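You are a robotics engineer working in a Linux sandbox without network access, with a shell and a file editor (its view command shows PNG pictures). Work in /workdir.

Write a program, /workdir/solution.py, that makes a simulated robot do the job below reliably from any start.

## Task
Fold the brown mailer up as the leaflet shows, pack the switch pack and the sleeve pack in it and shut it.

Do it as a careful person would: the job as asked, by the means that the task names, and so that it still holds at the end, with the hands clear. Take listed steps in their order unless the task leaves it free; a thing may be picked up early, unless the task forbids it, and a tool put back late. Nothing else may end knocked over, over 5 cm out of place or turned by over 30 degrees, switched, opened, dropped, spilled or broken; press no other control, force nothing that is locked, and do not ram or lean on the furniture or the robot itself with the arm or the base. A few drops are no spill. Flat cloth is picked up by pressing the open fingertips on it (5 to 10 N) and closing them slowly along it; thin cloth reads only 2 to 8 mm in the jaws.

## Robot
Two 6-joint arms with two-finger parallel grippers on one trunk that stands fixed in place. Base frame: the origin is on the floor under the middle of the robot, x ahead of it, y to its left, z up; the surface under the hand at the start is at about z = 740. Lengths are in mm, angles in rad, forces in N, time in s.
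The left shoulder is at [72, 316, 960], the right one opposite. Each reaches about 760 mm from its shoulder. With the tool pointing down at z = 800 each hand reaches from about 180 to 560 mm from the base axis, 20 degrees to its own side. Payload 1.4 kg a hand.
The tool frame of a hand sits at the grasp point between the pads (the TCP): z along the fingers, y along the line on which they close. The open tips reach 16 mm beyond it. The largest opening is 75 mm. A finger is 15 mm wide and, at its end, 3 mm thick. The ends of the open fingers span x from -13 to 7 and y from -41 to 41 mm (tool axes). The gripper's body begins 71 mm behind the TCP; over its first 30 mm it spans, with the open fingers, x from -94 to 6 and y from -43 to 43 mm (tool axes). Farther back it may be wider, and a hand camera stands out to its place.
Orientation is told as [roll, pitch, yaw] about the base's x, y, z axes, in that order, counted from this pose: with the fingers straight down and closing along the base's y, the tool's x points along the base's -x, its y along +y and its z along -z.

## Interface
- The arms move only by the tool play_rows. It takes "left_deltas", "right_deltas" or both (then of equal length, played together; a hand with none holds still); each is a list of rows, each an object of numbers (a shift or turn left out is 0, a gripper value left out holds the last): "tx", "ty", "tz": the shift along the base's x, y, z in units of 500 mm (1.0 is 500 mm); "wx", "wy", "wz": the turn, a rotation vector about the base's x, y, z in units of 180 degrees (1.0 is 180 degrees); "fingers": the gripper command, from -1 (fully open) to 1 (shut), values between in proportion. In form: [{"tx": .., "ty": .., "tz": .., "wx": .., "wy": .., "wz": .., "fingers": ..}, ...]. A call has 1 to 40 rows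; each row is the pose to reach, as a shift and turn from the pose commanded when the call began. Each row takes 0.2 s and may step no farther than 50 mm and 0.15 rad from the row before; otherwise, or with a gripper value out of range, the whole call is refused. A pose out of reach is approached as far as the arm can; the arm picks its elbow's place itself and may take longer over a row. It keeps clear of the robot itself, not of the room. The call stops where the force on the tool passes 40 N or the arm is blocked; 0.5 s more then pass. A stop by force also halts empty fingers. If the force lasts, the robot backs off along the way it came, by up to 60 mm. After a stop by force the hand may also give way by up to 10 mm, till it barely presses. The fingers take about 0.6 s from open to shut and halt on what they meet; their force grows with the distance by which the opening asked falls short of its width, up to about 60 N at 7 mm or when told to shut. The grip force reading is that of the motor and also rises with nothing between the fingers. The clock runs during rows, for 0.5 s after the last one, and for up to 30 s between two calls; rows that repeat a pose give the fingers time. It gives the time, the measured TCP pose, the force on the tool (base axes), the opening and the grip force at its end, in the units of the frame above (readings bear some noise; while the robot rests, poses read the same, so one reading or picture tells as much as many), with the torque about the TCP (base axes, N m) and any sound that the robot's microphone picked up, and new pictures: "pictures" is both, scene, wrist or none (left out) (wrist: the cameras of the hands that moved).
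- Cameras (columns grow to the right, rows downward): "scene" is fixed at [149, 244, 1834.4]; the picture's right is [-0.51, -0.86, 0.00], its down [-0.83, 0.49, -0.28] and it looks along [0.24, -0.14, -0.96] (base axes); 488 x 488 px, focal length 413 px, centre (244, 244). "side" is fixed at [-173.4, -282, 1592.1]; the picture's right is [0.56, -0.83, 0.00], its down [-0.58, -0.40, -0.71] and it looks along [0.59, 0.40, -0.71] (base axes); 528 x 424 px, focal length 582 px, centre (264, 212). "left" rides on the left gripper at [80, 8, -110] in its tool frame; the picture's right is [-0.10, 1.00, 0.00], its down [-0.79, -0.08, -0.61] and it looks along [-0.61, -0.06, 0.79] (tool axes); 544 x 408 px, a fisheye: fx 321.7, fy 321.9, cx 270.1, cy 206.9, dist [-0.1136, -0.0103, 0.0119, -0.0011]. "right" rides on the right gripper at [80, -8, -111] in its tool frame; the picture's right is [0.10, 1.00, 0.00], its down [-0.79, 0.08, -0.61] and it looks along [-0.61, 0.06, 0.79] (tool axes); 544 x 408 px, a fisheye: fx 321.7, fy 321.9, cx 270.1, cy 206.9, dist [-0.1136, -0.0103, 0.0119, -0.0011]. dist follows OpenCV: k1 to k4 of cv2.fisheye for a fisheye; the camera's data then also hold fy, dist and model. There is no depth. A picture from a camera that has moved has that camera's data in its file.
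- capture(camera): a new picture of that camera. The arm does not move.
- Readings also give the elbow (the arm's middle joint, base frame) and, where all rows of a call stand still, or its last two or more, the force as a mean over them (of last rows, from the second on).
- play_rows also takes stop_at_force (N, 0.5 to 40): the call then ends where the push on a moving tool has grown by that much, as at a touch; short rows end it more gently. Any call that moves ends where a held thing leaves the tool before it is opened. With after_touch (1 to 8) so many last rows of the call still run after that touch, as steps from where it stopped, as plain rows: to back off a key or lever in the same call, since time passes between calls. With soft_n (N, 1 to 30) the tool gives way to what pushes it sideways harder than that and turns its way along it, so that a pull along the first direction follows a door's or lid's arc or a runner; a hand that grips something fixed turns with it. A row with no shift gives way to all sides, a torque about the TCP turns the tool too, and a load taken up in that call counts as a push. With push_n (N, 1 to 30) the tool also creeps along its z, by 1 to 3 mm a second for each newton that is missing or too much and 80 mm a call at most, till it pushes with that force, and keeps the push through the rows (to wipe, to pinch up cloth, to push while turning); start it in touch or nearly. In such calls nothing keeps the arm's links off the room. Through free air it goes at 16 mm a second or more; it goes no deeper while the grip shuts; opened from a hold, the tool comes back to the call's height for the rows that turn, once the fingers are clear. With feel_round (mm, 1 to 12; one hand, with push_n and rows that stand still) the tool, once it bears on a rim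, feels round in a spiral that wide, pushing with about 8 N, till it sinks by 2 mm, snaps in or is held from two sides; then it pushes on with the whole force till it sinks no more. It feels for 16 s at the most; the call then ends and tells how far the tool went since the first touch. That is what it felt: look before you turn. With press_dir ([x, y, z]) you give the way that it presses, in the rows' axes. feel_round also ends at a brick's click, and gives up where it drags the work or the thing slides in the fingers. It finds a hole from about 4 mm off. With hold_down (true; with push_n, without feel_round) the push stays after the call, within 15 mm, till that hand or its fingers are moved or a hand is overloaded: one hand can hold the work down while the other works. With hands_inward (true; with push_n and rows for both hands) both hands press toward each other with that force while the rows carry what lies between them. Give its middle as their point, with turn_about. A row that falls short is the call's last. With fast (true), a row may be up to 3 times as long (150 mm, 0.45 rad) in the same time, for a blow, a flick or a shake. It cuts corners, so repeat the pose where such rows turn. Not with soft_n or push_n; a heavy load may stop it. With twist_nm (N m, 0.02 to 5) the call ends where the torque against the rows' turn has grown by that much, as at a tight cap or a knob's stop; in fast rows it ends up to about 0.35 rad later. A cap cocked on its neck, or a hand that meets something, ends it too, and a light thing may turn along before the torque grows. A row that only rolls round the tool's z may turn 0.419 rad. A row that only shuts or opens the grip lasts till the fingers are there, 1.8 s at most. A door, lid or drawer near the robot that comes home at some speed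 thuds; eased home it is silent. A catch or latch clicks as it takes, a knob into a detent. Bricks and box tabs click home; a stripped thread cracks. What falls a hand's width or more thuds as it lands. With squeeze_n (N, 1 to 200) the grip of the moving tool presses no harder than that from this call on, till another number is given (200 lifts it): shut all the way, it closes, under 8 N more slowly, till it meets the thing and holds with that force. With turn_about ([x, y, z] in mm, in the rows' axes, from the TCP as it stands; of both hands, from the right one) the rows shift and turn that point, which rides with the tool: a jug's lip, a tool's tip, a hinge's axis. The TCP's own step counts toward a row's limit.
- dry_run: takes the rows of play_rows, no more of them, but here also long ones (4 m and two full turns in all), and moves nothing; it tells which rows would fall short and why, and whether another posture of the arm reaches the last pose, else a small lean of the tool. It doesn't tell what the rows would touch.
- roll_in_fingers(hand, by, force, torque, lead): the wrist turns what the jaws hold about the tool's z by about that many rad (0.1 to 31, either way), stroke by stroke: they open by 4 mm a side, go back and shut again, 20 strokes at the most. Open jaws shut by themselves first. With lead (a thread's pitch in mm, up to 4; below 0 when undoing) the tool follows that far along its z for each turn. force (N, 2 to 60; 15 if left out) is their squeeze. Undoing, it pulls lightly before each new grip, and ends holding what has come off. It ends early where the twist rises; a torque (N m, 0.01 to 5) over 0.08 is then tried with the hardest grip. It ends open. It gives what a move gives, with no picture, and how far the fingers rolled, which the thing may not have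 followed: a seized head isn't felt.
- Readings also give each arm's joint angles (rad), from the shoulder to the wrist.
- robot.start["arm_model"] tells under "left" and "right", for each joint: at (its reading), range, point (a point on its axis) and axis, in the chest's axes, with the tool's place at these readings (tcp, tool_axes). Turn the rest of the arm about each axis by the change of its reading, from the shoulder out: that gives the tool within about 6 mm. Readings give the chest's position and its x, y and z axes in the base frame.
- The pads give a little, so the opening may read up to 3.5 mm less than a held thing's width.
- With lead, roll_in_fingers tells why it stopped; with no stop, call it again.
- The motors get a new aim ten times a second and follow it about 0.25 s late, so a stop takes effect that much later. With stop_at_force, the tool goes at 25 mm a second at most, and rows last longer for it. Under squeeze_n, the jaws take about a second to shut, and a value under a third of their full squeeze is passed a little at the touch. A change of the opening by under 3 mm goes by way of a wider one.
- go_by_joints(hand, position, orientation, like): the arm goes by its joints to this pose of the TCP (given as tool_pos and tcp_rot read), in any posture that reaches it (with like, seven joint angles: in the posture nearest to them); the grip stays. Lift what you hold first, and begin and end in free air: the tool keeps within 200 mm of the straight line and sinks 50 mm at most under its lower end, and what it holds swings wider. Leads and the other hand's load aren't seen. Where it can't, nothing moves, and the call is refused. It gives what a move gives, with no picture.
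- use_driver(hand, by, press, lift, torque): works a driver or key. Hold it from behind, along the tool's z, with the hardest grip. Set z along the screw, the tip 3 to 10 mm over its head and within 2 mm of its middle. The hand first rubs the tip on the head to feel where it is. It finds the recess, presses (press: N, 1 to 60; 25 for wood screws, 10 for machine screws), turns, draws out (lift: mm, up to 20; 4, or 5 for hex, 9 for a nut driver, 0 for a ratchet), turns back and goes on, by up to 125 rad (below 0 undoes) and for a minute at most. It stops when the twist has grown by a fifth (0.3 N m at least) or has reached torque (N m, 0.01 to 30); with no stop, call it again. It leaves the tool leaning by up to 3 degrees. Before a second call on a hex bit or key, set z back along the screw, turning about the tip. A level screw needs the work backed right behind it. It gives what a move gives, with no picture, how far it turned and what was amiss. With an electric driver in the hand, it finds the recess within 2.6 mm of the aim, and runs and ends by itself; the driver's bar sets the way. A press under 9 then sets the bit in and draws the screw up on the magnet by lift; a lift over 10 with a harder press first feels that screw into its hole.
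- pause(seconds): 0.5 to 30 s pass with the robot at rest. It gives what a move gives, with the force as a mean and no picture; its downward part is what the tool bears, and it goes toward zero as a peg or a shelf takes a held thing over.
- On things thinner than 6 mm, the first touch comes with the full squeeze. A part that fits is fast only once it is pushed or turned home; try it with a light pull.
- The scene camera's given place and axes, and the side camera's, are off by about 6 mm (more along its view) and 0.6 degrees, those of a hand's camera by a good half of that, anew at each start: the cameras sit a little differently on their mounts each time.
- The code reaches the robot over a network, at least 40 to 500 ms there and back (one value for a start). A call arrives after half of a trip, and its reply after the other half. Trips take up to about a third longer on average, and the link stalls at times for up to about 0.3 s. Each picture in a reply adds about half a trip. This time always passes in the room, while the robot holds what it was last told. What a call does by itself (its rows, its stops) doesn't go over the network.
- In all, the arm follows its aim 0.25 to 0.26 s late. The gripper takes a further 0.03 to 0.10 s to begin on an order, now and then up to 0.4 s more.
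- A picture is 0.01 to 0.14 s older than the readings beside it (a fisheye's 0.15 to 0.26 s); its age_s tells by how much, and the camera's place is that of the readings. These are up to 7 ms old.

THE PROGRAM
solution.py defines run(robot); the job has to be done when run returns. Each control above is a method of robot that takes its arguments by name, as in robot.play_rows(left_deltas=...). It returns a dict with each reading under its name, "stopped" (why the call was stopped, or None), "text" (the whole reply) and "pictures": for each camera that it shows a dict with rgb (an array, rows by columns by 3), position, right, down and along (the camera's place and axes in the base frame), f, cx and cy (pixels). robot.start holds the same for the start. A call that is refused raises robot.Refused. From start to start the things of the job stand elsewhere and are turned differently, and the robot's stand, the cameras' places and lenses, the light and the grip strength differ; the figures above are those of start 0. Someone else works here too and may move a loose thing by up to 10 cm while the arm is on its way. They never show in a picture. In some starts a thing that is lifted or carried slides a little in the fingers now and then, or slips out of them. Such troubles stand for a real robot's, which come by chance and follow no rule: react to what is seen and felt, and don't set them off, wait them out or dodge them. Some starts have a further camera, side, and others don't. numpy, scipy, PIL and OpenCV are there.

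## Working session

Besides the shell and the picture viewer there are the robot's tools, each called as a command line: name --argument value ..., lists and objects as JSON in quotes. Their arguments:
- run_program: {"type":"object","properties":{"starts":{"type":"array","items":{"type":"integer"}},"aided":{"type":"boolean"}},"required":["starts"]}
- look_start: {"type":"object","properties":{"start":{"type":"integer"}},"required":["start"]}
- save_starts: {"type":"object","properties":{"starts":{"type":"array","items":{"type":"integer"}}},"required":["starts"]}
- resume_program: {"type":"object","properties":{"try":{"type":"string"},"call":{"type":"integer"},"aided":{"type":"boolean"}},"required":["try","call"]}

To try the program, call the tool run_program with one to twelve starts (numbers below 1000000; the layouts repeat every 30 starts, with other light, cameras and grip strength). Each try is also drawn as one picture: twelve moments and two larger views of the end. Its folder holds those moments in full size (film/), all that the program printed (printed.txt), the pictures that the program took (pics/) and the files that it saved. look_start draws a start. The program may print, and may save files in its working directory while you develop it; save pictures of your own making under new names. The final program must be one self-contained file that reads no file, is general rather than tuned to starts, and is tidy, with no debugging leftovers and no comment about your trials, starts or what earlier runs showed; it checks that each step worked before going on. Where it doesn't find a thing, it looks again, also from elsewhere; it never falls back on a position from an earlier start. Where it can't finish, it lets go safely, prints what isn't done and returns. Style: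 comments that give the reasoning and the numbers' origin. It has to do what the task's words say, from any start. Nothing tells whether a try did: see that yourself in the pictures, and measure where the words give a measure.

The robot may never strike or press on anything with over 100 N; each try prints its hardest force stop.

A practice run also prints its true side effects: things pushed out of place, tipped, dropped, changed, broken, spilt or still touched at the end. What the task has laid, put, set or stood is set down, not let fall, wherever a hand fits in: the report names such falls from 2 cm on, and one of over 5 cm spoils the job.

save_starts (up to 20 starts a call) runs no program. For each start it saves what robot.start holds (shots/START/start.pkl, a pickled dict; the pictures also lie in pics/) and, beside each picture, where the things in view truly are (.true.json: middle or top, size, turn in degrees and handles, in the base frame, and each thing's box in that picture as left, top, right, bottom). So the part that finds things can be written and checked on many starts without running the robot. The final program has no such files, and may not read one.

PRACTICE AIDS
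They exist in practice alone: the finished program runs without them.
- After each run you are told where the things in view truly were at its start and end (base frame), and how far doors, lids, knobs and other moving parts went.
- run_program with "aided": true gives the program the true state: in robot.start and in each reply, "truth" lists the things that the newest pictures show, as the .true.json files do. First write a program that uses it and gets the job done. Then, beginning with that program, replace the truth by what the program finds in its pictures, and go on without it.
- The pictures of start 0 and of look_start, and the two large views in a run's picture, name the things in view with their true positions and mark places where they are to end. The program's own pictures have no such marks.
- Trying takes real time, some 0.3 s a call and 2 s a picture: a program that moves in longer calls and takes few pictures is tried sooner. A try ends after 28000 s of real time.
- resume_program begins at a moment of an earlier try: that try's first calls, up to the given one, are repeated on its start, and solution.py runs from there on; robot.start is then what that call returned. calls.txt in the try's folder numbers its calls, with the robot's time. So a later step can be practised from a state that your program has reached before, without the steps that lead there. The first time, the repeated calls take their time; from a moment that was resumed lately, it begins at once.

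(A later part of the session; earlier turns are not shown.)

```bash
cd /workdir; cat src/a_kin.py src/b_model.py
```

```text
import functools
import time
import os
import re
os.environ.setdefault("OPENBLAS_NUM_THREADS", "1")
import numpy as np
import cv2
from scipy import ndimage, optimize
from scipy.spatial import ConvexHull
from scipy.spatial.transform import Rotation as Rot

TABLE = 740.0
HANDS = ("left", "right")
SIGN = {"left": 1.0, "right": -1.0}
DOWN = np.diag([-1.0, 1.0, -1.0])      # tool axes with the fingers straight down
X, Y, Z = np.eye(3)
rad, deg = np.radians, np.degrees


def unit(v):
    v = np.asarray(v, float)
    return v / np.linalg.norm(v)


def turn(axis, degrees):
    """Rotation matrix about an axis."""
    return cv2.Rodrigues(unit(axis) * rad(float(degrees)))[0]


def rotvec(R):
    return Rot.from_matrix(R).as_rotvec()


def from_rotvec(w):
    return cv2.Rodrigues(np.array(w, float))[0]


def pose(R=None, p=(0, 0, 0)):
    T = np.eye(4)
    if R is not None:
        T[:3, :3] = R
    T[:3, 3] = p
    return T


def inv(T):
    return pose(T[:3, :3].T, -T[:3, :3].T @ T[:3, 3])


def apply(T, pts):
    return np.asarray(pts, float) @ T[:3, :3].T + T[:3, 3]


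def between(A, B, s):
    return pose(from_rotvec(s * rotvec(B[:3, :3] @ A[:3, :3].T)) @ A[:3, :3], A[:3, 3] + s * (B[:3, 3] - A[:3, 3]))


LIMITS = np.array([[-2.58, 3.01], [-1.53, 2.05], [0.035, 3.05], [-1.535, 1.535], [0.035, 3.106], [-2.059, 2.059]])


def joints_for(hand, T):
    """The six joint angles that put the TCP at T (elbow up), or None out of reach."""
    s = SIGN[hand]
    x, z = T[:3, 0], T[:3, 2]
    w = T[:3, 3] - 166.3 * z - 44.0 * x - (60.0, 300.0 * s, 960.0)
    a = np.arctan2(w[1], w[0])
    ahead, side = np.array([np.cos(a), np.sin(a), 0]), np.array([-np.sin(a), np.cos(a), 0])
    pitch = np.arctan2(-z[2], z @ ahead)
    swing = np.arcsin(np.clip(z @ side, -1, 1))
    r, h = w @ ahead - 20 - 74 * np.cos(pitch), w[2] + 74 * np.sin(pitch)
    d, fore = np.hypot(r, h), np.hypot(245, 60)
    if d > 264 + fore - 1 or d < 40:
        return None
    q2 = np.arctan2(r, h) - np.arccos((264 ** 2 + d * d - fore ** 2) / (2 * 264 * d))
    q3 = np.arccos((d * d - 264 ** 2 - fore ** 2) / (2 * 264 * fore)) + np.arctan2(60, 245)
    x0 = -np.sin(pitch) * ahead - np.cos(pitch) * Z
    roll = np.arctan2(np.cross(x0, x) @ z, x0 @ x)
    return np.array([-s * a, q2, q3, pitch + np.pi / 2 - q2 - q3, np.pi / 2 + s * swing, -s * roll])


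def chain(hand, q):
    """Frames of the six joints and the TCP for these joint angles."""
    s = SIGN[hand]
    steps = (((60, 300 * s, 960), -s * Z * q[0]), ((20, 0, 0), Y * q[1]), ((0, 0, 264), Y * (q[2] - np.pi / 2)),
             ((245, 0, 60), Y * q[3]), ((74, 0, 0), s * Z * (q[4] - np.pi / 2)), ((0, 0, 0), -s * X * q[5]),
             ((166.3, 0, -44), Y * np.pi / 2))
    T, frames = np.eye(4), []
    for p, w in steps:
        T = T @ pose(from_rotvec(w), p)
        frames.append(T)
    return frames


def read_pose(reply, hand):
    return pose(Rot.from_euler("xyz", reply[hand + "_tcp_rot"]).as_matrix() @ DOWN, reply[hand + "_tool_pos"])


def read_joints(reply, hand):
    return np.delete(np.array(reply[hand + "_joint angles"], float), 2)


TIP = np.array([0.0, 0.0, 16.0])
STIFF = np.array([80, 80, 80, 10, 10, 10.0])
DRAG = rad([0.27, 0.68, 0.5, 0.4, 0.46, 0.43])
SAG = np.array([0, 0, 0.04, 0, 0.08, 0])
MASSES = ((1, 1.47, (0, 0, 132)), (2, 0.98, (120, 0, 55)), (3, 0.47, (60, 0, 50)), (4, 0.4, (0, 0, 0)),
          (5, 0.7, (70, 0, 0)))


def joint_axes(hand, links):
    s = SIGN[hand]
    return (np.array([T[:3, :3] @ a for T, a in zip(links, (-s * Z, Y, Y, Y, s * Z, -s * X))]),
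            np.array([T[:3, 3] for T in links[:6]]))


def jacobian(hand, links, point):
    """Metres that a point of the tool goes for each radian of each joint (6 x 3)."""
    axes, origins = joint_axes(hand, links)
    return np.cross(axes, point - origins) / 1000


def weight_torques(hand, links):
    axes, origins = joint_axes(hand, links)
    out = np.zeros(6)
    for k, mass, centre in MASSES:
        arm = apply(links[k], centre) - origins[:k + 1]
        out[:k + 1] += 9.81e-3 * mass * (axes[:k + 1, 0] * arm[:, 1] - axes[:k + 1, 1] * arm[:, 0])
    return out


HALF = 1.5


def _mirror(points):
    return [(-u, v) for u, v in reversed(points)]


def _flip(points):
    return [(u, -v) for u, v in reversed(points)]


def _panels():
    ear = [(90, 59.7), (138, 59.7), (142.3, 64), (142.3, 100), (117.5, 114), (90, 115.8)]
    wing = [(82, 121), (93, 123), (105, 130), (117, 142.3), (134, 166), (134, 202), (82, 221)]
    inner = [(220.5, 20), (223, 21), (223, 39), (220.5, 40), (220.5, 51), (161.1, 53.5)]
    tuck = [(77.5, 227), (77.5, 262), (74.8, 272), (67.5, 279.3), (57.5, 282)]
    front = [(4, -107.4), (9, -111), (11, -117.4), (90, -117.4), (90, -56.5)]

    def box(u0, u1, v0, v1):
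        return [(u0, v0), (u1, v0), (u1, v1), (u0, v1)]
    out = {"floor": (None, (0, 0), X, box(-93.2, 93.2, -56.5, 56.5)),
           "front": ("floor", (0, -56.5), -X, front + _mirror(front)),
           "back": ("floor", (0, 56.5), X, box(-90, 90, 56.5, 117.4)),
           "lid": ("back", (0, 117.4), X, box(-82, 82, 117.4, 227)),
           "tuck": ("lid", (0, 227), X, tuck + _mirror(tuck))}
    for s, tag in ((1, "R"), (-1, "L")):
        for name, parent, u, outline in (
                ("fear", "front", 90, _flip(ear)), ("bear", "back", 90, ear), ("wing", "lid", 82, wing),
                ("outer", "floor", 93.2, box(93.2, 154.2, -58, 58)),
                ("top", "outer" + tag, 154.2, box(154.2, 161.1, -53.5, 53.5)),
                ("inner", "top" + tag, 161.1, _flip(inner) + inner)):
            out[name + tag] = (parent, (s * u, 0), -s * Y, outline if s > 0 else _mirror(outline))
    return out


PANELS = _panels()
NAMES = list(PANELS)
SLOTS = [[(s * 87 + a, t * 30 + b) for a, b in ((-2.2, -12), (-2.2, 12), (2.2, 12), (2.2, -12))]
         for s in (1, -1) for t in (1, -1)]


def _labels():
    im = np.full((1200, 1200), 255, np.uint8)
    for i, outline in [(i, p[3]) for i, p in enumerate(PANELS.values())] + [(255, s) for s in SLOTS]:
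        cv2.fillPoly(im, [np.round((np.array(outline) + 300) * 2).astype(np.int32)], i)
    return im


LABELS = _labels()


def panel_at(uv):
    k = np.clip(np.nan_to_num(uv + 300) * 2 + 0.5, 0, 1199).astype(int)
    return LABELS[k[..., 1], k[..., 0]]


def _rim():
    rows = []
    for i, outline in [(i, p[3]) for i, p in enumerate(PANELS.values())] + [(0, s) for s in SLOTS]:
        pts = np.array(outline, float)
        for a, b in zip(pts, np.roll(pts, -1, 0)):
            n, t = int(round(np.linalg.norm(b - a) / 5)), unit(b - a)
            for k in range(n):
                p = a + (b - a) * (k + 0.5) / n
                other = panel_at(p + 1.0 * np.array([t[1], -t[0]]))
                if other == 255 or other > i and PANELS[NAMES[other]][0] == NAMES[i]:
                    rows.append((i, other, *p, 0, *t, 0))
    rows = np.array(rows)
    return rows[:, 0].astype(int), rows[:, 1].astype(int), rows[:, 2:5], rows[:, 5:8]


RIM_PANEL, RIM_NEXT, RIM_AT, RIM_ALONG = _rim()


def _skin():
    grid = np.stack(np.meshgrid(np.arange(-224, 224, 7.0), np.arange(-118, 284, 7.0), [0.0]), -1).reshape(-1, 3)
    return {name: np.r_[grid[panel_at(grid[:, :2]) == i], RIM_AT[RIM_PANEL == i]] for i, name in enumerate(NAMES)}


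SKIN = _skin()


def frames(M, angles):
    out = {}
    for name, (parent, at, axis, _) in PANELS.items():
        if parent is None:
            out[name] = M
        else:
            R, p = from_rotvec(axis * rad(angles.get(name, 0.0))), np.array([*at, 0.0])
            out[name] = out[parent] @ pose(R, p - R @ p)
    return out


def hand_solids(opening):
    def slab(z, x0, x1, y0, y1):
        return [(x, y, z) for x in (x0, x1) for y in (y0, y1)]
    cuts = ((16, -5, 2.5), (-15, -26, 5.5), (-38, -45, 14), (-55, -70, 21), (-66, -94, 21), (-75, -94, 21))
    out = []
    for s in (1, -1):
        rings = [slab(z, x, 6, s * opening / 2, s * (opening / 2 + t)) for z, x, t in cuts]
        out += [a + b for a, b in zip(rings, rings[1:])]
    out += [slab(-68, -94, 6, -43, 43) + slab(-101, -94, 6, -43, 43),
            slab(-101, -74, -14, -30, 30) + slab(-200, -74, -14, -30, 30),
            slab(-112, -14, 80, -12, 12) + slab(-126, -14, 80, -12, 12),
            slab(-100, 74, 108, -21, 21) + slab(-138, 74, 108, -21, 21)]
    return np.array(out, float)
```

```bash
cd /workdir; cat src/c_world.py
```

```text
class View:
    """One picture with its lens and its place as the robot gives it."""

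    def __init__(self, name, pic):
        self.name = name
        self.rgb = np.ascontiguousarray(pic["rgb"]).astype(np.uint8)
        u, _, vt = np.linalg.svd(np.array([pic["right"], pic["down"], pic["along"]], float).T)
        self.given = pose(u @ vt, pic["position"])
        self.f = np.array([pic["f"], pic.get("fy", pic["f"])], float)
        self.c = np.array([pic["cx"], pic["cy"]], float)
        self.dist = np.array(pic["dist"], float) if pic.get("model") == "fisheye" else None
        self.soft = cv2.GaussianBlur(self.rgb.astype(np.float32), (0, 0), 0.7)
        self.hidden = np.ones(self.rgb.shape[:2], np.uint8)
        self.hidden[3:-3, 3:-3] = 0
        if self.dist is not None:
            rows, cols = np.indices(self.hidden.shape)
            self.hidden[np.hypot(cols - self.c[0], rows - self.c[1]) > 0.885 * self.f[0]] = 1
        self.joints = self.strain = None

    def project(self, T, points):
        P = (np.asarray(points, float) - T[:3, 3]) @ T[:3, :3]
        if self.dist is None:
            return P[..., :2] / np.maximum(P[..., 2:], 1.0) * self.f + self.c
        r = np.maximum(np.hypot(P[..., 0], P[..., 1]), 1e-9)
        t = np.arctan2(r, P[..., 2])
        return P[..., :2] * (t * np.polyval([*self.dist[::-1], 1], t * t) / r)[..., None] * self.f + self.c

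    def sample(self, pixels):
        g = pixels.astype(np.float32)
        return (cv2.remap(self.soft, g[..., 0], g[..., 1], cv2.INTER_LINEAR),
                cv2.remap(self.hidden, g[..., 0], g[..., 1], cv2.INTER_NEAREST, borderValue=1) == 0)

    def plan(self, T, xs, ys, z):
        """The level plane at height z as a picture with rows along x, and where it is in sight."""
        gx, gy = np.meshgrid(xs, ys, indexing="ij")
        return self.sample(self.project(T, np.stack([gx, gy, np.full(gx.shape, z)], -1)))

    def hide(self, T, solids, margin):
        mask = np.zeros_like(self.hidden)
        for solid in solids:
            ahead = solid[(solid - T[:3, 3]) @ T[:3, 2] > 5]
            if len(ahead) > 2:
                cv2.fillConvexPoly(mask, cv2.convexHull(self.project(T, ahead).astype(np.int32)), 1)
        self.hidden |= cv2.dilate(mask, np.ones((2 * margin + 1,) * 2, np.uint8))


def finger_tips(view, mount, opening):
    """The pixels of the two open fingertips in their own hand's picture, or None."""
    tips = []
    along, across = np.arange(-45, 30, 0.25), np.arange(-30, 30, 0.25)
    for s in (1, -1):
        p = np.array([5, s * (opening / 2 + 1), 16.0])
        a, b = view.project(mount, [p, p - 10 * Z])
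        d = unit(a - b)
        n = np.array([-d[1], d[0]])
        im = view.sample(a + along[:, None, None] * d + across[None, :, None] * n)[0].mean(2)
        level = (np.percentile(im[:60], 20) + np.median(im[120:])) / 2
        for _ in range(2):
            blobs = ndimage.label(im < level)[0]
            root = blobs[20][blobs[20] > 0]
            if not len(root):
                return None
            finger = blobs == np.bincount(root).argmax()
            end = np.flatnonzero(finger.any(1)).max()
            if not 50 < end < 280 or finger[end - 16].sum() > 50:
                return None
            middle = np.nonzero(finger[end - 16:])[1].mean()
            level = (im[end - 30, int(middle)] + im[end + 14, int(middle)]) / 2
        tips.append(a + along[end] * d + (across[0] + middle * 0.25) * n)
    return np.array(tips)


def first_hits(F, eye, points):
    """For the rays from eye through points: where (1 is at the point) they meet each panel, else infinity."""
    R, o = F[:, :3, :3], F[:, :3, 3]
    e = np.einsum("pi,pij->pj", eye - o, R)
    d = (points - eye) @ R
    t = -e[:, 2:] / np.where(abs(d[..., 2]) < 1e-6, 1e-6, d[..., 2])
    inside = panel_at(e[:, None, :2] + t[..., None] * d[..., :2]) == np.arange(len(F))[:, None]
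    return np.where(inside & (t > 0), t, np.inf)


class World:
    """All that is estimated from pictures, as one Gaussian."""
    ARM = np.r_[1.0, 1.2, 1.2, 2.2, 2.2, 2.8, [0.9] * 3, [5.0] * 3, 0.07, 0.4, [0.3] * 3, [0.25] * 3]
    FIXED = np.r_[6.0, 6.0, 12.0, [0.6] * 3]
    AT = {"left": slice(0, 20), "right": slice(20, 40), "scene": slice(40, 46), "side": slice(46, 52)}
    BOX = ["x", "y", "z", "roll", "pitch", "yaw"] + NAMES[1:]
    INDEX = {name: 52 + i for i, name in enumerate(BOX)}

    def __init__(self):
        spread = np.r_[self.ARM, self.ARM, self.FIXED, self.FIXED, 15, 15, 0.1, 0.03, 0.03, 4, [0.1] * 16]
        self.x, self.P = np.zeros(len(spread)), np.diag(spread ** 2)
        self["z"] = TABLE + HALF
        self.mount = {}

    def __getitem__(self, name):
        return self.x[self.INDEX[name]]

    def __setitem__(self, name, value):
        self.x[self.INDEX[name]] = value

    def spread(self, name):
        return np.sqrt(self.P[self.INDEX[name], self.INDEX[name]])

    def expect(self, **beliefs):
        """Forget what was known of these values: name=(value, spread)."""
        for name, (value, spread) in beliefs.items():
            i = self.INDEX[name]
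            self.P[i] = self.P[:, i] = 0
            self.x[i], self.P[i, i] = value, spread ** 2

    def loosen(self, mm=0.0, **spreads):
        for name, spread in {"x": mm, "y": mm, "yaw": mm / 2, **spreads}.items():
            self.P[self.INDEX[name], self.INDEX[name]] += spread ** 2

    def floor(self):
        b = self.x[52:58]
        return pose(turn(Z, b[5]) @ from_rotvec(rad([b[3], b[4], 0])), b[:3])

    def ground(self):
        """The mailer's axes, level, with the origin on the table under the middle of its floor."""
        return pose(turn(Z, self["yaw"]), (self["x"], self["y"], TABLE))

    def panels(self, **angles):
        return frames(self.floor(), {**dict(zip(NAMES[1:], self.x[58:])), **angles})

    def _base(self, hand, a):
        foot, R = np.array([60, 300 * SIGN[hand], 920.0]), from_rotvec(rad(a[6:9]))
        return pose(R, foot - R @ foot + a[9:12])

    @staticmethod
    def _joint_error(hand, a, q, strain):
        torque = weight_torques(hand, chain(hand, q)) + STIFF * strain
        return rad(a[:6] - (0.12 + a[12]) * np.clip(torque / (STIFF * DRAG), -1, 1)
                   - (1 + a[13]) * torque * (0.04, 0.04, 0.04, 0.1, 0.1, 0.1))

    def tool(self, hand, q, strain, a=None):
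        """Where the TCP truly is when the joints read q and trail their command by strain."""
        a = self.x[self.AT[hand]] if a is None else a
        return self._base(hand, a) @ chain(hand, q + self._joint_error(hand, a, q, strain))[-1]

    def true_joints(self, hand, T):
        return joints_for(hand, inv(self._base(hand, self.x[self.AT[hand]])) @ T)

    def reading_for(self, hand, q, strain):
        return q - self._joint_error(hand, self.x[self.AT[hand]], q, strain)

    def camera(self, view, a=None):
        a = self.x[self.AT[view.name]] if a is None else a
        if view.name not in HANDS:
            return view.given @ pose(from_rotvec(rad(a[3:])), a[:3])
        R = from_rotvec(rad(a[14:17]))
        return (self.tool(view.name, view.joints, view.strain, a) @ pose(R, TIP - R @ TIP + a[17:20])
                @ self.mount[view.name])

    def _camera_slopes(self, view):
        """Shift and turn (own axes) of the camera for each unit of its parameters and of this picture's jitter."""
        a, back = self.x[self.AT[view.name]], inv(self.camera(view))
        moved = [back @ self.camera(view, a + 0.01 * e) for e in np.eye(len(a))]
        slopes = np.array([[*D[:3, 3], D[2, 1], D[0, 2], D[1, 0]] for D in moved]).T * 100
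        if view.name not in HANDS:
            return slopes, np.diag([0.05] * 3 + [2e-4] * 3)
        loose = 1 + 0.5 * abs(view.strain * STIFF).max()
        return slopes, np.diag([0.35] * 3 + [rad(0.09)] * 3) * loose

    def rim_in(self, view, T):
        """The rim points that this view shows: indices, places, pixels, outward normals, and which have card behind."""
        F = np.array(list(self.panels().values()))
        R, eye = F[RIM_PANEL, :3, :3], T[:3, 3]
        p = np.einsum("nij,nj->ni", R, RIM_AT) + F[RIM_PANEL, :3, 3]
        t, face = np.einsum("nij,nj->ni", R, RIM_ALONG), R[:, :, 2]
        out = np.cross(t, face)
        k = np.cross(t, p - eye)
        far = np.linalg.norm(p - eye, axis=1)
        across = np.linalg.norm(k, axis=1)
        k *= (np.sign((k * out).sum(1)) / np.maximum(across, 1e-6))[:, None]
        crease = RIM_NEXT != 255
        p = p + HALF * np.where(crease[:, None], k, np.sign((k * face).sum(1))[:, None] * face)
        pixel = far / view.f[0]
        hits = first_hits(F, eye, p + k * (2.5 * pixel)[:, None]).min(0)
        covered = first_hits(F, eye, p - k * (2.0 * pixel)[:, None])
        covered[RIM_PANEL, np.arange(len(p))] = np.inf
        covered[RIM_NEXT[crease], np.flatnonzero(crease)] = np.inf
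        open_ = np.isinf(hits)
        keep = (across > 0.25 * far) & (open_ | ((hits - 1) * far > 6) & ((covered.min(0) - 1) * far > -4))
        uv = view.project(T, p)
        keep &= view.sample(uv[None])[1][0] & ((p - eye) @ T[:3, 2] > 20)
        i = np.flatnonzero(keep)
        p, uv = p[i], uv[i]
        grad = np.stack([view.project(T, p + 0.01 * e) - uv for e in np.eye(3)], 2) * 100
        along = np.einsum("nij,nj->ni", grad, t[i])
        normal = np.c_[along[:, 1], -along[:, 0]] / np.linalg.norm(along, axis=1)[:, None]
        normal *= np.sign(np.einsum("ni,nij,nj->n", normal, grad, k[i]))[:, None]
        return i, p, uv, normal, np.einsum("ni,nij->nj", normal, grad), open_[i]

    def _box_slopes(self, panel, p, g):
        F = self.panels()
        M = F["floor"]
        moment = np.cross(p - M[:3, 3], g) * rad(1)
        J = np.zeros((len(p), 22))
        J[:, :3], J[:, 3:6] = g, moment @ np.c_[M[:3, :2], Z]
        for j, name in enumerate(NAMES[1:]):
            _, at, axis, _ = PANELS[name]
            on = CARRIES[j + 1, panel]
            J[on, 6 + j] = np.cross(p[on] - apply(F[name], (*at, 0)), g[on]) @ (F[name][:3, :3] @ axis) * rad(1)
        return J

    def fit(self, views, rounds=7, inner=False):
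        """Pull the model's rim onto the edges in these pictures; gives the share of the rim that lies on one."""
        n, x0 = len(self.x), self.x.copy()
        size = n + 6 * len(views)
        C = np.eye(size)
        C[:n, :n] = self.P
        prior, d = np.linalg.inv(C), np.zeros(size)
        slopes = [self._camera_slopes(v) for v in views]
        wide = C
        for turn_ in range(rounds):
            Js, offsets, widths, found, panels = [], [], [], [], []
            for j, (view, (slope, jitter)) in enumerate(zip(views, slopes)):
                own = slice(n + 6 * j, n + 6 * j + 6)
                e = jitter @ d[own]
                T = view.T = self.camera(view) @ pose(from_rotvec(e[3:]), e[:3])
                i, p, uv, normal, g, open_ = self.rim_in(view, T)
                if not inner:
                    i, p, uv, normal, g, open_ = (a[open_] for a in (i, p, uv, normal, g, open_))
                if not len(i):
                    continue
                Jc = -np.c_[g @ T[:3, :3], np.cross(p - T[:3, 3], g) @ T[:3, :3]]
                J = np.zeros((len(i), size))
                J[:, self.AT[view.name]], J[:, own] = Jc @ slope, Jc @ jitter
                J[:, 52:n] = self._box_slopes(RIM_PANEL[i], p, g)
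                width = np.clip(2.5 * np.sqrt(((J @ wide) * J).sum(1)), 3, 45)
                offset, ok = find_edges(view, uv, normal, width, open_)
                Js.append(J), offsets.append(offset), widths.append(width), found.append(ok * np.where(open_, 1, .3))
                panels.append(RIM_PANEL[i])
                view.marks = uv, normal, offset, ok, open_
            if not Js:
                self.x = x0
                return 0.0
            J, r, width, ok, panel = map(np.concatenate, (Js, offsets, widths, found, panels))
            step = np.zeros(size)
            for k in range(5):
                scale = np.maximum(0.8, width / (2 + 2 * k))
                w = ok / (1 + ((r - J @ step) / scale) ** 2) ** (1 + (k > 1)) / (1.5 * scale) ** 2
                H = prior + J.T @ (J * w[:, None])
                step = np.linalg.solve(H, J.T @ (w * r) - prior @ d)
            d += step
            self.x = x0 + d[:n]
            C = np.linalg.inv(H)
            wide = 0.35 * wide + 0.65 * C
        self.P = (C[:n, :n] + C[:n, :n].T) / 2
        good = (ok > 0) & (abs(r - J @ step) < 1.5)
        self.support = {name: (int(good[panel == i].sum()), int((panel == i).sum())) for i, name in enumerate(NAMES)}
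        return good.mean()


def _carries(upper, name):
    return name is not None and (name == upper or _carries(upper, PANELS[name][0]))


CARRIES = np.array([[_carries(a, b) for b in NAMES] for a in NAMES])


def edge_strength(view, uv, normal, steps, open_):
    colour, seen = view.sample(uv[:, None] + steps[None, :, None] * normal[:, None])
    brown, light = colour[..., 0] - colour[..., 1], colour.mean(2)
    level = light.mean(1, keepdims=True) + 20
    return np.where(open_[:, None], brown[:, :-2] - brown[:, 2:], abs(light[:, :-2] - light[:, 2:])) / level * seen[:, 1:-1]


def find_edges(view, uv, normal, width, open_):
    """How far along each normal the nearest good edge lies (pixels), and whether there is one."""
    reach = int(np.ceil(width.max())) + 2
    steps = np.arange(-reach, reach + 1.0)
    strength, steps = edge_strength(view, uv, normal, steps, open_), steps[1:-1]
    near = np.clip(1 - 0.5 * (steps / width[:, None]) ** 2, 0, 1) * (abs(steps) <= width[:, None])
    peak = (strength[:, 1:-1] >= strength[:, :-2]) & (strength[:, 1:-1] >= strength[:, 2:])
    score = (strength * near)[:, 1:-1] * peak
    j, rows = score.argmax(1) + 1, np.arange(len(uv))
    a, b, c = strength[rows, j - 1], strength[rows, j], strength[rows, j + 1]
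    return steps[j] + np.clip(0.5 * (a - c) / np.minimum(a - 2 * b + c, -1e-6), -1, 1), score.max(1) > 0.05


def find_blank(view, T):
    """The flat blank's place and turn in a picture of the whole table, and how well it matches (1 is fully)."""
    cell = 5.0
    xs, ys = np.arange(-150, 1000, cell), np.arange(-700, 700, cell)
    colour, seen = view.plan(T, xs, ys, TABLE + 2 * HALF)
    brown = (colour[..., 0] - colour[..., 1]) / (colour.mean(2) + 10)
    middle = seen & (abs(xs - 480) < 200)[:, None] & (abs(ys - 50) < 400)
    low, high = np.percentile(brown[middle], (20, 92))
    card = (np.clip(((brown - low) / (high - low) - 0.6) * 5, -1, 1) * seen).astype(np.float32)
    grid = np.stack(np.meshgrid(*[np.arange(-300, 301, cell)] * 2, indexing="ij"), -1)
    best = (-1,)
    for yaw in range(-270, 90, 4):
        shape = (panel_at(grid @ turn(Z, yaw)[:2, :2]) != 255).astype(np.float32)
        pattern = 2 * shape - cv2.dilate(shape, np.ones((7, 7), np.uint8))
        _, score, _, (col, row) = cv2.minMaxLoc(cv2.matchTemplate(card, pattern, cv2.TM_CCORR))
        best = max(best, (score / abs(pattern).sum(), xs[row] + 300, ys[col] + 300, yaw))
    return best
```

```bash
cd /workdir; cat src/d_rig.py
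```

```text
class Trouble(Exception):
    """A step did not work."""


# Boxes round the upper arm, the forearm and the two wrist links: link, lower corner, upper corner.
ARM_BOXES = ((1, (-40, -45, -40), (40, 45, 305)), (2, (-40, -40, 20), (280, 40, 100)),
             (3, (-35, -38, -35), (108, 38, 100)), (4, (-32, -32, -32), (70, 32, 40)))


def lattice(low, high, step=1e9):
    """Points all through a box, its corners at least."""
    axes = [np.linspace(a, b, 2 + int((b - a) / step)) for a, b in zip(low, high)]
    return np.stack(np.meshgrid(*axes, indexing="ij"), -1).reshape(-1, 3)


def arm_solids(links):
    return [apply(links[k], lattice(low, high)) for k, low, high in ARM_BOXES]


def crust(solids):
    """Points on and between the corners of these solids."""
    solids, s = np.array(solids), np.array([0, 0.25, 0.5])[:, None]
    return (solids[:, :, None, None] * s + solids[:, None, :, None] * (1 - s)).reshape(-1, 3)


@functools.lru_cache(None)
def hand_planes(opening):
    planes = [np.unique(ConvexHull(solid).equations.round(4), axis=0) for solid in hand_solids(opening)]
    return np.array([np.resize(p, (10, 4)) for p in planes])


class Arm:
    """One arm: its last readings and the pose that it was last told."""

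    def __init__(self, hand, world, start):
        self.hand, self.world = hand, world
        self.told = read_pose(start, hand)
        self.lag = np.zeros(6)
        self.trim = np.zeros(6)
        self.force = np.zeros(3)
        self.read(start)
        self.goal = self.now()

    def read(self, reply):
        self.q = read_joints(reply, self.hand)
        self.opening = reply[self.hand + "_opening"]
        self.felt = np.array(reply[self.hand + "_ft_force"], float)

    def strain(self):
        q = joints_for(self.hand, self.told)
        return np.zeros(6) if q is None else q - self.q

    def now(self):
        return self.world.tool(self.hand, self.q, self.strain())

    def tip(self):
        return apply(self.now(), TIP)

    def miss(self):
        return self.tip() - apply(self.goal, TIP)

    def solids(self):
        return list(apply(self.now(), hand_solids(self.opening))) + arm_solids(chain(self.hand, self.q))

    def room(self, T):
        """How far (rad) the joints stay from their ends at this pose; below 0 out of reach."""
        q = self.world.true_joints(self.hand, T)
        if q is None:
            return -1.0
        q = q - rad(self.world.x[World.AT[self.hand]][:6])
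        return min((q - LIMITS[:, 0]).min(), (LIMITS[:, 1] - q).min())

    def clearance(self, T, opening, points):
        """How far the hand and the wrist at T stay from these points, the table and the robot's own mount."""
        q = self.world.true_joints(self.hand, T)
        if q is None:
            return -99.0
        links, planes = chain(self.hand, q), hand_planes(round(opening))
        links = [T @ inv(links[-1]) @ link for link in links]
        corners = np.array([*apply(T, hand_solids(opening)), *arm_solids(links)[2:]])
        p = crust(corners[10:])
        gaps = [corners[10:, :, 2].min() - TABLE, np.maximum(p[:, 0] - 160, abs(p[:, 2] - 865) - 35).min()]
        p = apply(inv(T), points)
        p = p[(abs(p - (7, 0, -92)) < (140, 100, 148)).all(1)]
        if len(p):
            gaps.append((planes[..., :3] @ p.T + planes[..., 3:]).max(1).min())
        high = points[points[:, 2] > TABLE + 50]
        for k, lower, upper in ARM_BOXES[1:] if len(high) else ():
            p = apply(inv(links[k]), high)
            gaps.append(np.maximum(lower - p, p - upper).max(1).min())
        return min(gaps)

    def order(self, T, force):
        """The pose to command so that the tool comes to T and pushes with this force."""
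        q, before = self.world.true_joints(self.hand, T), self.world.true_joints(self.hand, self.goal)
        if q is None:
            raise Trouble(f"the {self.hand} hand can't reach {T[:3, 3].round()}")
        if before is not None:
            self.lag = np.clip(self.lag + (q - before) / rad(0.15), -1, 1)
        links = chain(self.hand, q)
        J = jacobian(self.hand, links, apply(T, TIP))
        bend = J @ force / STIFF
        # The robot calls the arm blocked when it trails its command by some 12 cm: push less than that takes.
        bend /= max(1, np.linalg.norm(bend @ J) / 0.1)
        strain = bend + SAG * weight_torques(self.hand, links) / STIFF + DRAG * self.lag
        self.goal, self.force = T, np.array(force, float)
        q = self.world.reading_for(self.hand, q, strain) + strain + self.trim
        inside = np.clip(q, LIMITS[:, 0] + 0.02, LIMITS[:, 1] - 0.02)
        if abs(inside - q).max() > 0.12:
            raise Trouble(f"the {self.hand} arm can't take the posture {q.round(2)} for {T[:3, 3].round()}")
        return chain(self.hand, inside)[-1]

    def line(self, *stops, speed=80.0):
        """Rows (pose, force, opening) that take the fingertip straight from stop to stop at this speed (mm/s)."""
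        rows, A, before = [], self.goal @ pose(None, TIP), self.force
        for stop in stops:
            stop = stop if isinstance(stop, dict) else {"to": stop}
            B = stop["to"] @ pose(None, TIP) if "to" in stop else A
            force = np.array(stop.get("force", (0, 0, 0)), float)
            step = stop.get("speed", speed) * 0.2
            n = int(np.ceil(max(stop.get("rows", 1), np.linalg.norm(B[:3, 3] - A[:3, 3]) / step,
                                np.linalg.norm(rotvec(B[:3, :3] @ A[:3, :3].T)) / 0.11,
                                np.linalg.norm(force - before) / 4)))
            rows += [(between(A, B, k / n) @ pose(None, -TIP), before + (force - before) * k / n, stop.get("open"))
                     for k in range(1, n + 1)]
            A, before = B, force
        return rows

    def swing(self, T, opening=None, start=None):
        """Rows for a long move through free air, straight in the joints so that all of it is in reach."""
        start = self.goal if start is None else start
        a, b = self.world.true_joints(self.hand, start), self.world.true_joints(self.hand, T)
        if a is None or b is None:
            raise Trouble(f"the {self.hand} hand can't reach {T[:3, 3].round()}")
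        base = T @ inv(chain(self.hand, b)[-1])
        low = min(apply(start, TIP)[2], apply(T, TIP)[2])
        rows, last = [], start
        for s in np.linspace(0, 1, 2 + int(abs(b - a).sum() / 0.03))[1:]:
            P = base @ chain(self.hand, a + s * (b - a))[-1]
            if (s == 1 or np.linalg.norm(P[:3, 3] - last[:3, 3]) > 33
                    or np.trace(P[:3, :3] @ last[:3, :3].T) < 1 + 2 * np.cos(0.11)):
                last = P.copy()
                P[2, 3] += max(0, low - apply(P, TIP)[2])
                rows.append((P if self.room(P) > 0.02 else last, np.zeros(3), opening))
        return rows


class Rig:
    """The robot, seen through the calibration."""

    def __init__(self, robot):
        self.robot, self.world = robot, World()
        self.arms = {h: Arm(h, self.world, robot.start) for h in HANDS}
        self.left, self.right = self.arms.values()
        self.fixed = [c for c in ("scene", "side") if c in robot.start["pictures"]]
        self.given_mount = {h: inv(read_pose(robot.start, h)) @ View(h, robot.start["pictures"][h]).given
                            for h in HANDS}
        self.world.mount = dict(self.given_mount)
        self.heard, self.things = "", {}

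    def play(self, plans, **options):
        """Play the rows of one arm or of both ({arm: rows}); the shorter plan waits at its end."""
        count = max(len(rows) for rows in plans.values())
        before = {arm: (arm.goal, arm.force, arm.lag) for arm in plans}
        try:
            steps = [{arm: (arm.order(T, force), opening) for arm, plan in plans.items()
                      for T, force, opening in [plan[min(k, len(plan) - 1)]]} for k in range(count)]
        except Trouble:
            for arm in plans:
                arm.goal, arm.force, arm.lag = before[arm]
            raise
        held = {arm: (arm.told, None) for arm in self.arms.values() if arm not in plans}
        for _ in range(4):
            steps, why = self._play_steps(steps, options)
            if not why:
                return
            # A fingertip that skips on the table trips the force limit for an instant; that drops the
            # commands of both hands. With no load left, the rest of the move is taken up again.
            if "limit" not in why or max(np.linalg.norm(arm.felt) for arm in self.arms.values()) > 25:
                break
            steps = [{**{arm: (arm.told, None) for arm in plans}, **held}] + [{**held, **step} for step in steps]
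        for arm in self.arms.values():
            arm.goal, arm.force, arm.lag = arm.now(), np.zeros(3), np.zeros(6)
        raise Trouble(why)

    def _play_steps(self, steps, options):
        """Send the commands in calls of 40 rows; gives those that are left after a stop, and its reason."""
        fine, last = [], {arm: arm.told for arm in steps[0]}
        for step in steps:
            parts = int(np.ceil(max(max(np.linalg.norm(T[:3, 3] - last[a][:3, 3]) / 49, 0.5,
                                        np.linalg.norm(rotvec(T[:3, :3] @ last[a][:3, :3].T)) / 0.147)
                                    for a, (T, _) in step.items())))
            fine += [{a: (between(last[a], T, j / parts), opening) for a, (T, opening) in step.items()}
                     for j in range(1, parts + 1)]
            last = {a: T for a, (T, _) in step.items()}
        for k in range(0, len(fine), 40):
            why = self._send(fine[k:k + 40], options)
            if why:
                row = re.search(r"row (\d+)", why)
                return fine[k + (max(int(row[1]) - 2, 0) if row else 0):], why
        return [], None

    def _send(self, steps, options):
        call = {}
        for arm in steps[0]:
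            rows = call[arm.hand + "_deltas"] = []
            for T, opening in (step[arm] for step in steps):
                change = np.r_[(T[:3, 3] - arm.told[:3, 3]) / 500, rotvec(T[:3, :3] @ arm.told[:3, :3].T) / np.pi]
                rows.append(dict(zip(("tx", "ty", "tz", "wx", "wy", "wz"), map(float, change))))
                if opening is not None:
                    rows[-1]["fingers"] = float(1 - opening / 37.5)
        reply = self.robot.play_rows(**call, **options)
        self.heard += reply["text"]
        why = reply["stopped"] or next((line for line in reply["text"].split("\n") if "out of reach" in line), None)
        for arm in self.arms.values():
            arm.read(reply)
            if reply["stopped"] or why and arm in steps[-1]:
                arm.told = read_pose(reply, arm.hand)
            elif arm in steps[-1]:
                arm.told = steps[-1][arm][0]
        return why

    def move(self, arm, *stops, speed=80.0, **options):
        self.play({arm: arm.line(*stops, speed=speed)}, **options)

    def swing(self, arm, T, opening=None):
        self.play({arm: arm.swing(T, opening)})

    def obstacles(self, arm):
        """Points on all that this arm must keep off: the mailer, the other things and the other arm."""
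        F = self.world.panels()
        other = self.right if arm is self.left else self.left
        return np.concatenate([apply(F[name], SKIN[name]) for name in NAMES] + list(self.things.values())
                              + [np.unique((crust(other.solids()) / 8).round(), axis=0) * 8])

    def travel(self, arm, T, opening=None):
        """Go to T by the shortest of a few ways, up and outward at either end, that keeps clear of everything."""
        points = self.obstacles(arm)
        widths = {round(arm.opening), round(arm.opening if opening is None else opening)}

        def gap(P):
            return min(arm.clearance(P, width, points) for width in widths)
        shifts = np.array([(0, 0, 0), (0, 0, 50), (0, 60, 15), (-20, 0, 100), (0, 70, 70), (-40, 40, 130),
                           (0, 130, 40), (-30, 150, 120)]) * (1, SIGN[arm.hand], 1)
        places = [P for E in (arm.goal, T) for P in [pose(None, d) @ E for d in shifts] + [E @ pose(None, -70 * Z)]]
        n = len(places) // 2
        ends = [(apply(E, TIP), gap(E)) for E in (arm.goal, T)]

        @functools.lru_cache(None)
        def leg(i, j):
            """A leg's rows, and by how much it comes too near: 20 mm are asked, less close to a tight end."""
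            if i == j:
                return [], 0.0
            if any(k % n and arm.room(places[k]) < 0.05 for k in (i, j)):
                return [], 99.0
            rows, worst, P = [], 0.0, places[i]
            for Q, force, _ in arm.swing(places[j], None, P):
                # The arm cuts corners at full speed, so it goes at half of it where there is little room.
                parts = 4 if min(gap(P), gap(Q)) < 35 else 1
                for k in range(parts - 1, -1, -1):
                    E = between(Q, P, k / parts)
                    asked = min(20, *(g - 1 + 0.12 * np.linalg.norm(apply(E, TIP) - p) for p, g in ends))
                    worst = max(worst, asked - gap(E))
                    rows += [(E, force, opening)] * (k % 2 == 0)
                if worst > 10:
                    break
                P = Q
            return rows, worst
        best, way = 10.0, None
        detour = [np.linalg.norm(P[:3, 3] - arm.goal[:3, 3]) for P in places[:n]]
        for i, j in sorted(np.ndindex(n, n), key=lambda k: detour[k[0]] + detour[k[1]]):
            first, last = leg(0, i), leg(n + j, n)
            if max(first[1], last[1]) < best and leg(i, n + j)[1] < best:
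                best, way = max(first[1], last[1], leg(i, n + j)[1]), first[0] + leg(i, n + j)[0] + last[0]
            if best <= 1:
                break
        if way is None:
            raise Trouble(f"the {arm.hand} hand finds no clear way to {T[:3, 3].round()}")
        self.play({arm: way})

    def settle(self, *arms, within=1.0):
        """Nudge free arms on till their fingertips are where they should be."""
        for _ in range(3):
            off = [arm for arm in arms if np.linalg.norm(arm.miss()) > within]
            if not off:
                break
            for arm in off:
                short = self.world.true_joints(arm.hand, arm.goal) - self.world.true_joints(arm.hand, arm.now())
                lag = np.clip(arm.lag + short / rad(0.15), -1, 1)
                arm.trim = np.clip(arm.trim + short * (0.8 - 0.2 * abs(lag - arm.lag)), -0.02, 0.02)
                arm.lag = lag
            self.play({arm: [(arm.goal, arm.force, None)] for arm in off})

    def wait(self, seconds):
        while seconds > 0:
            self.robot.pause(seconds=min(seconds, 30))
            seconds -= 30

    def view(self, name):
        view = View(name, self.robot.capture(camera=name)["pictures"][name])
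        if name in HANDS:
            arm = self.arms[name]
            q = joints_for(name, view.given @ inv(self.given_mount[name]))
            arm.q = arm.q if q is None else q
            view.joints, view.strain = arm.q, arm.strain()
        view.T = self.world.camera(view)
        for arm in self.arms.values():
            if arm.hand == name:
                view.hide(self.world.mount[name], hand_solids(arm.opening)[:11], 5)
            else:
                view.hide(view.T, arm.solids(), 6 if name in HANDS else 3)
        return view

    def look(self, *cameras, **options):
        self.views = [self.view(name) for name in cameras]
        return self.world.fit(self.views, **options)


def grip_pose(point, yaw=0.0, lean=0.0, spin=0.0, at=TIP):
    """The tool pose with its point `at` on `point`: spun about the fingers, which then lean towards `yaw`."""
    R = turn(Z, yaw) @ turn(Y, -lean) @ turn(Z, spin) @ DOWN
    return pose(R, point - R @ at)
```

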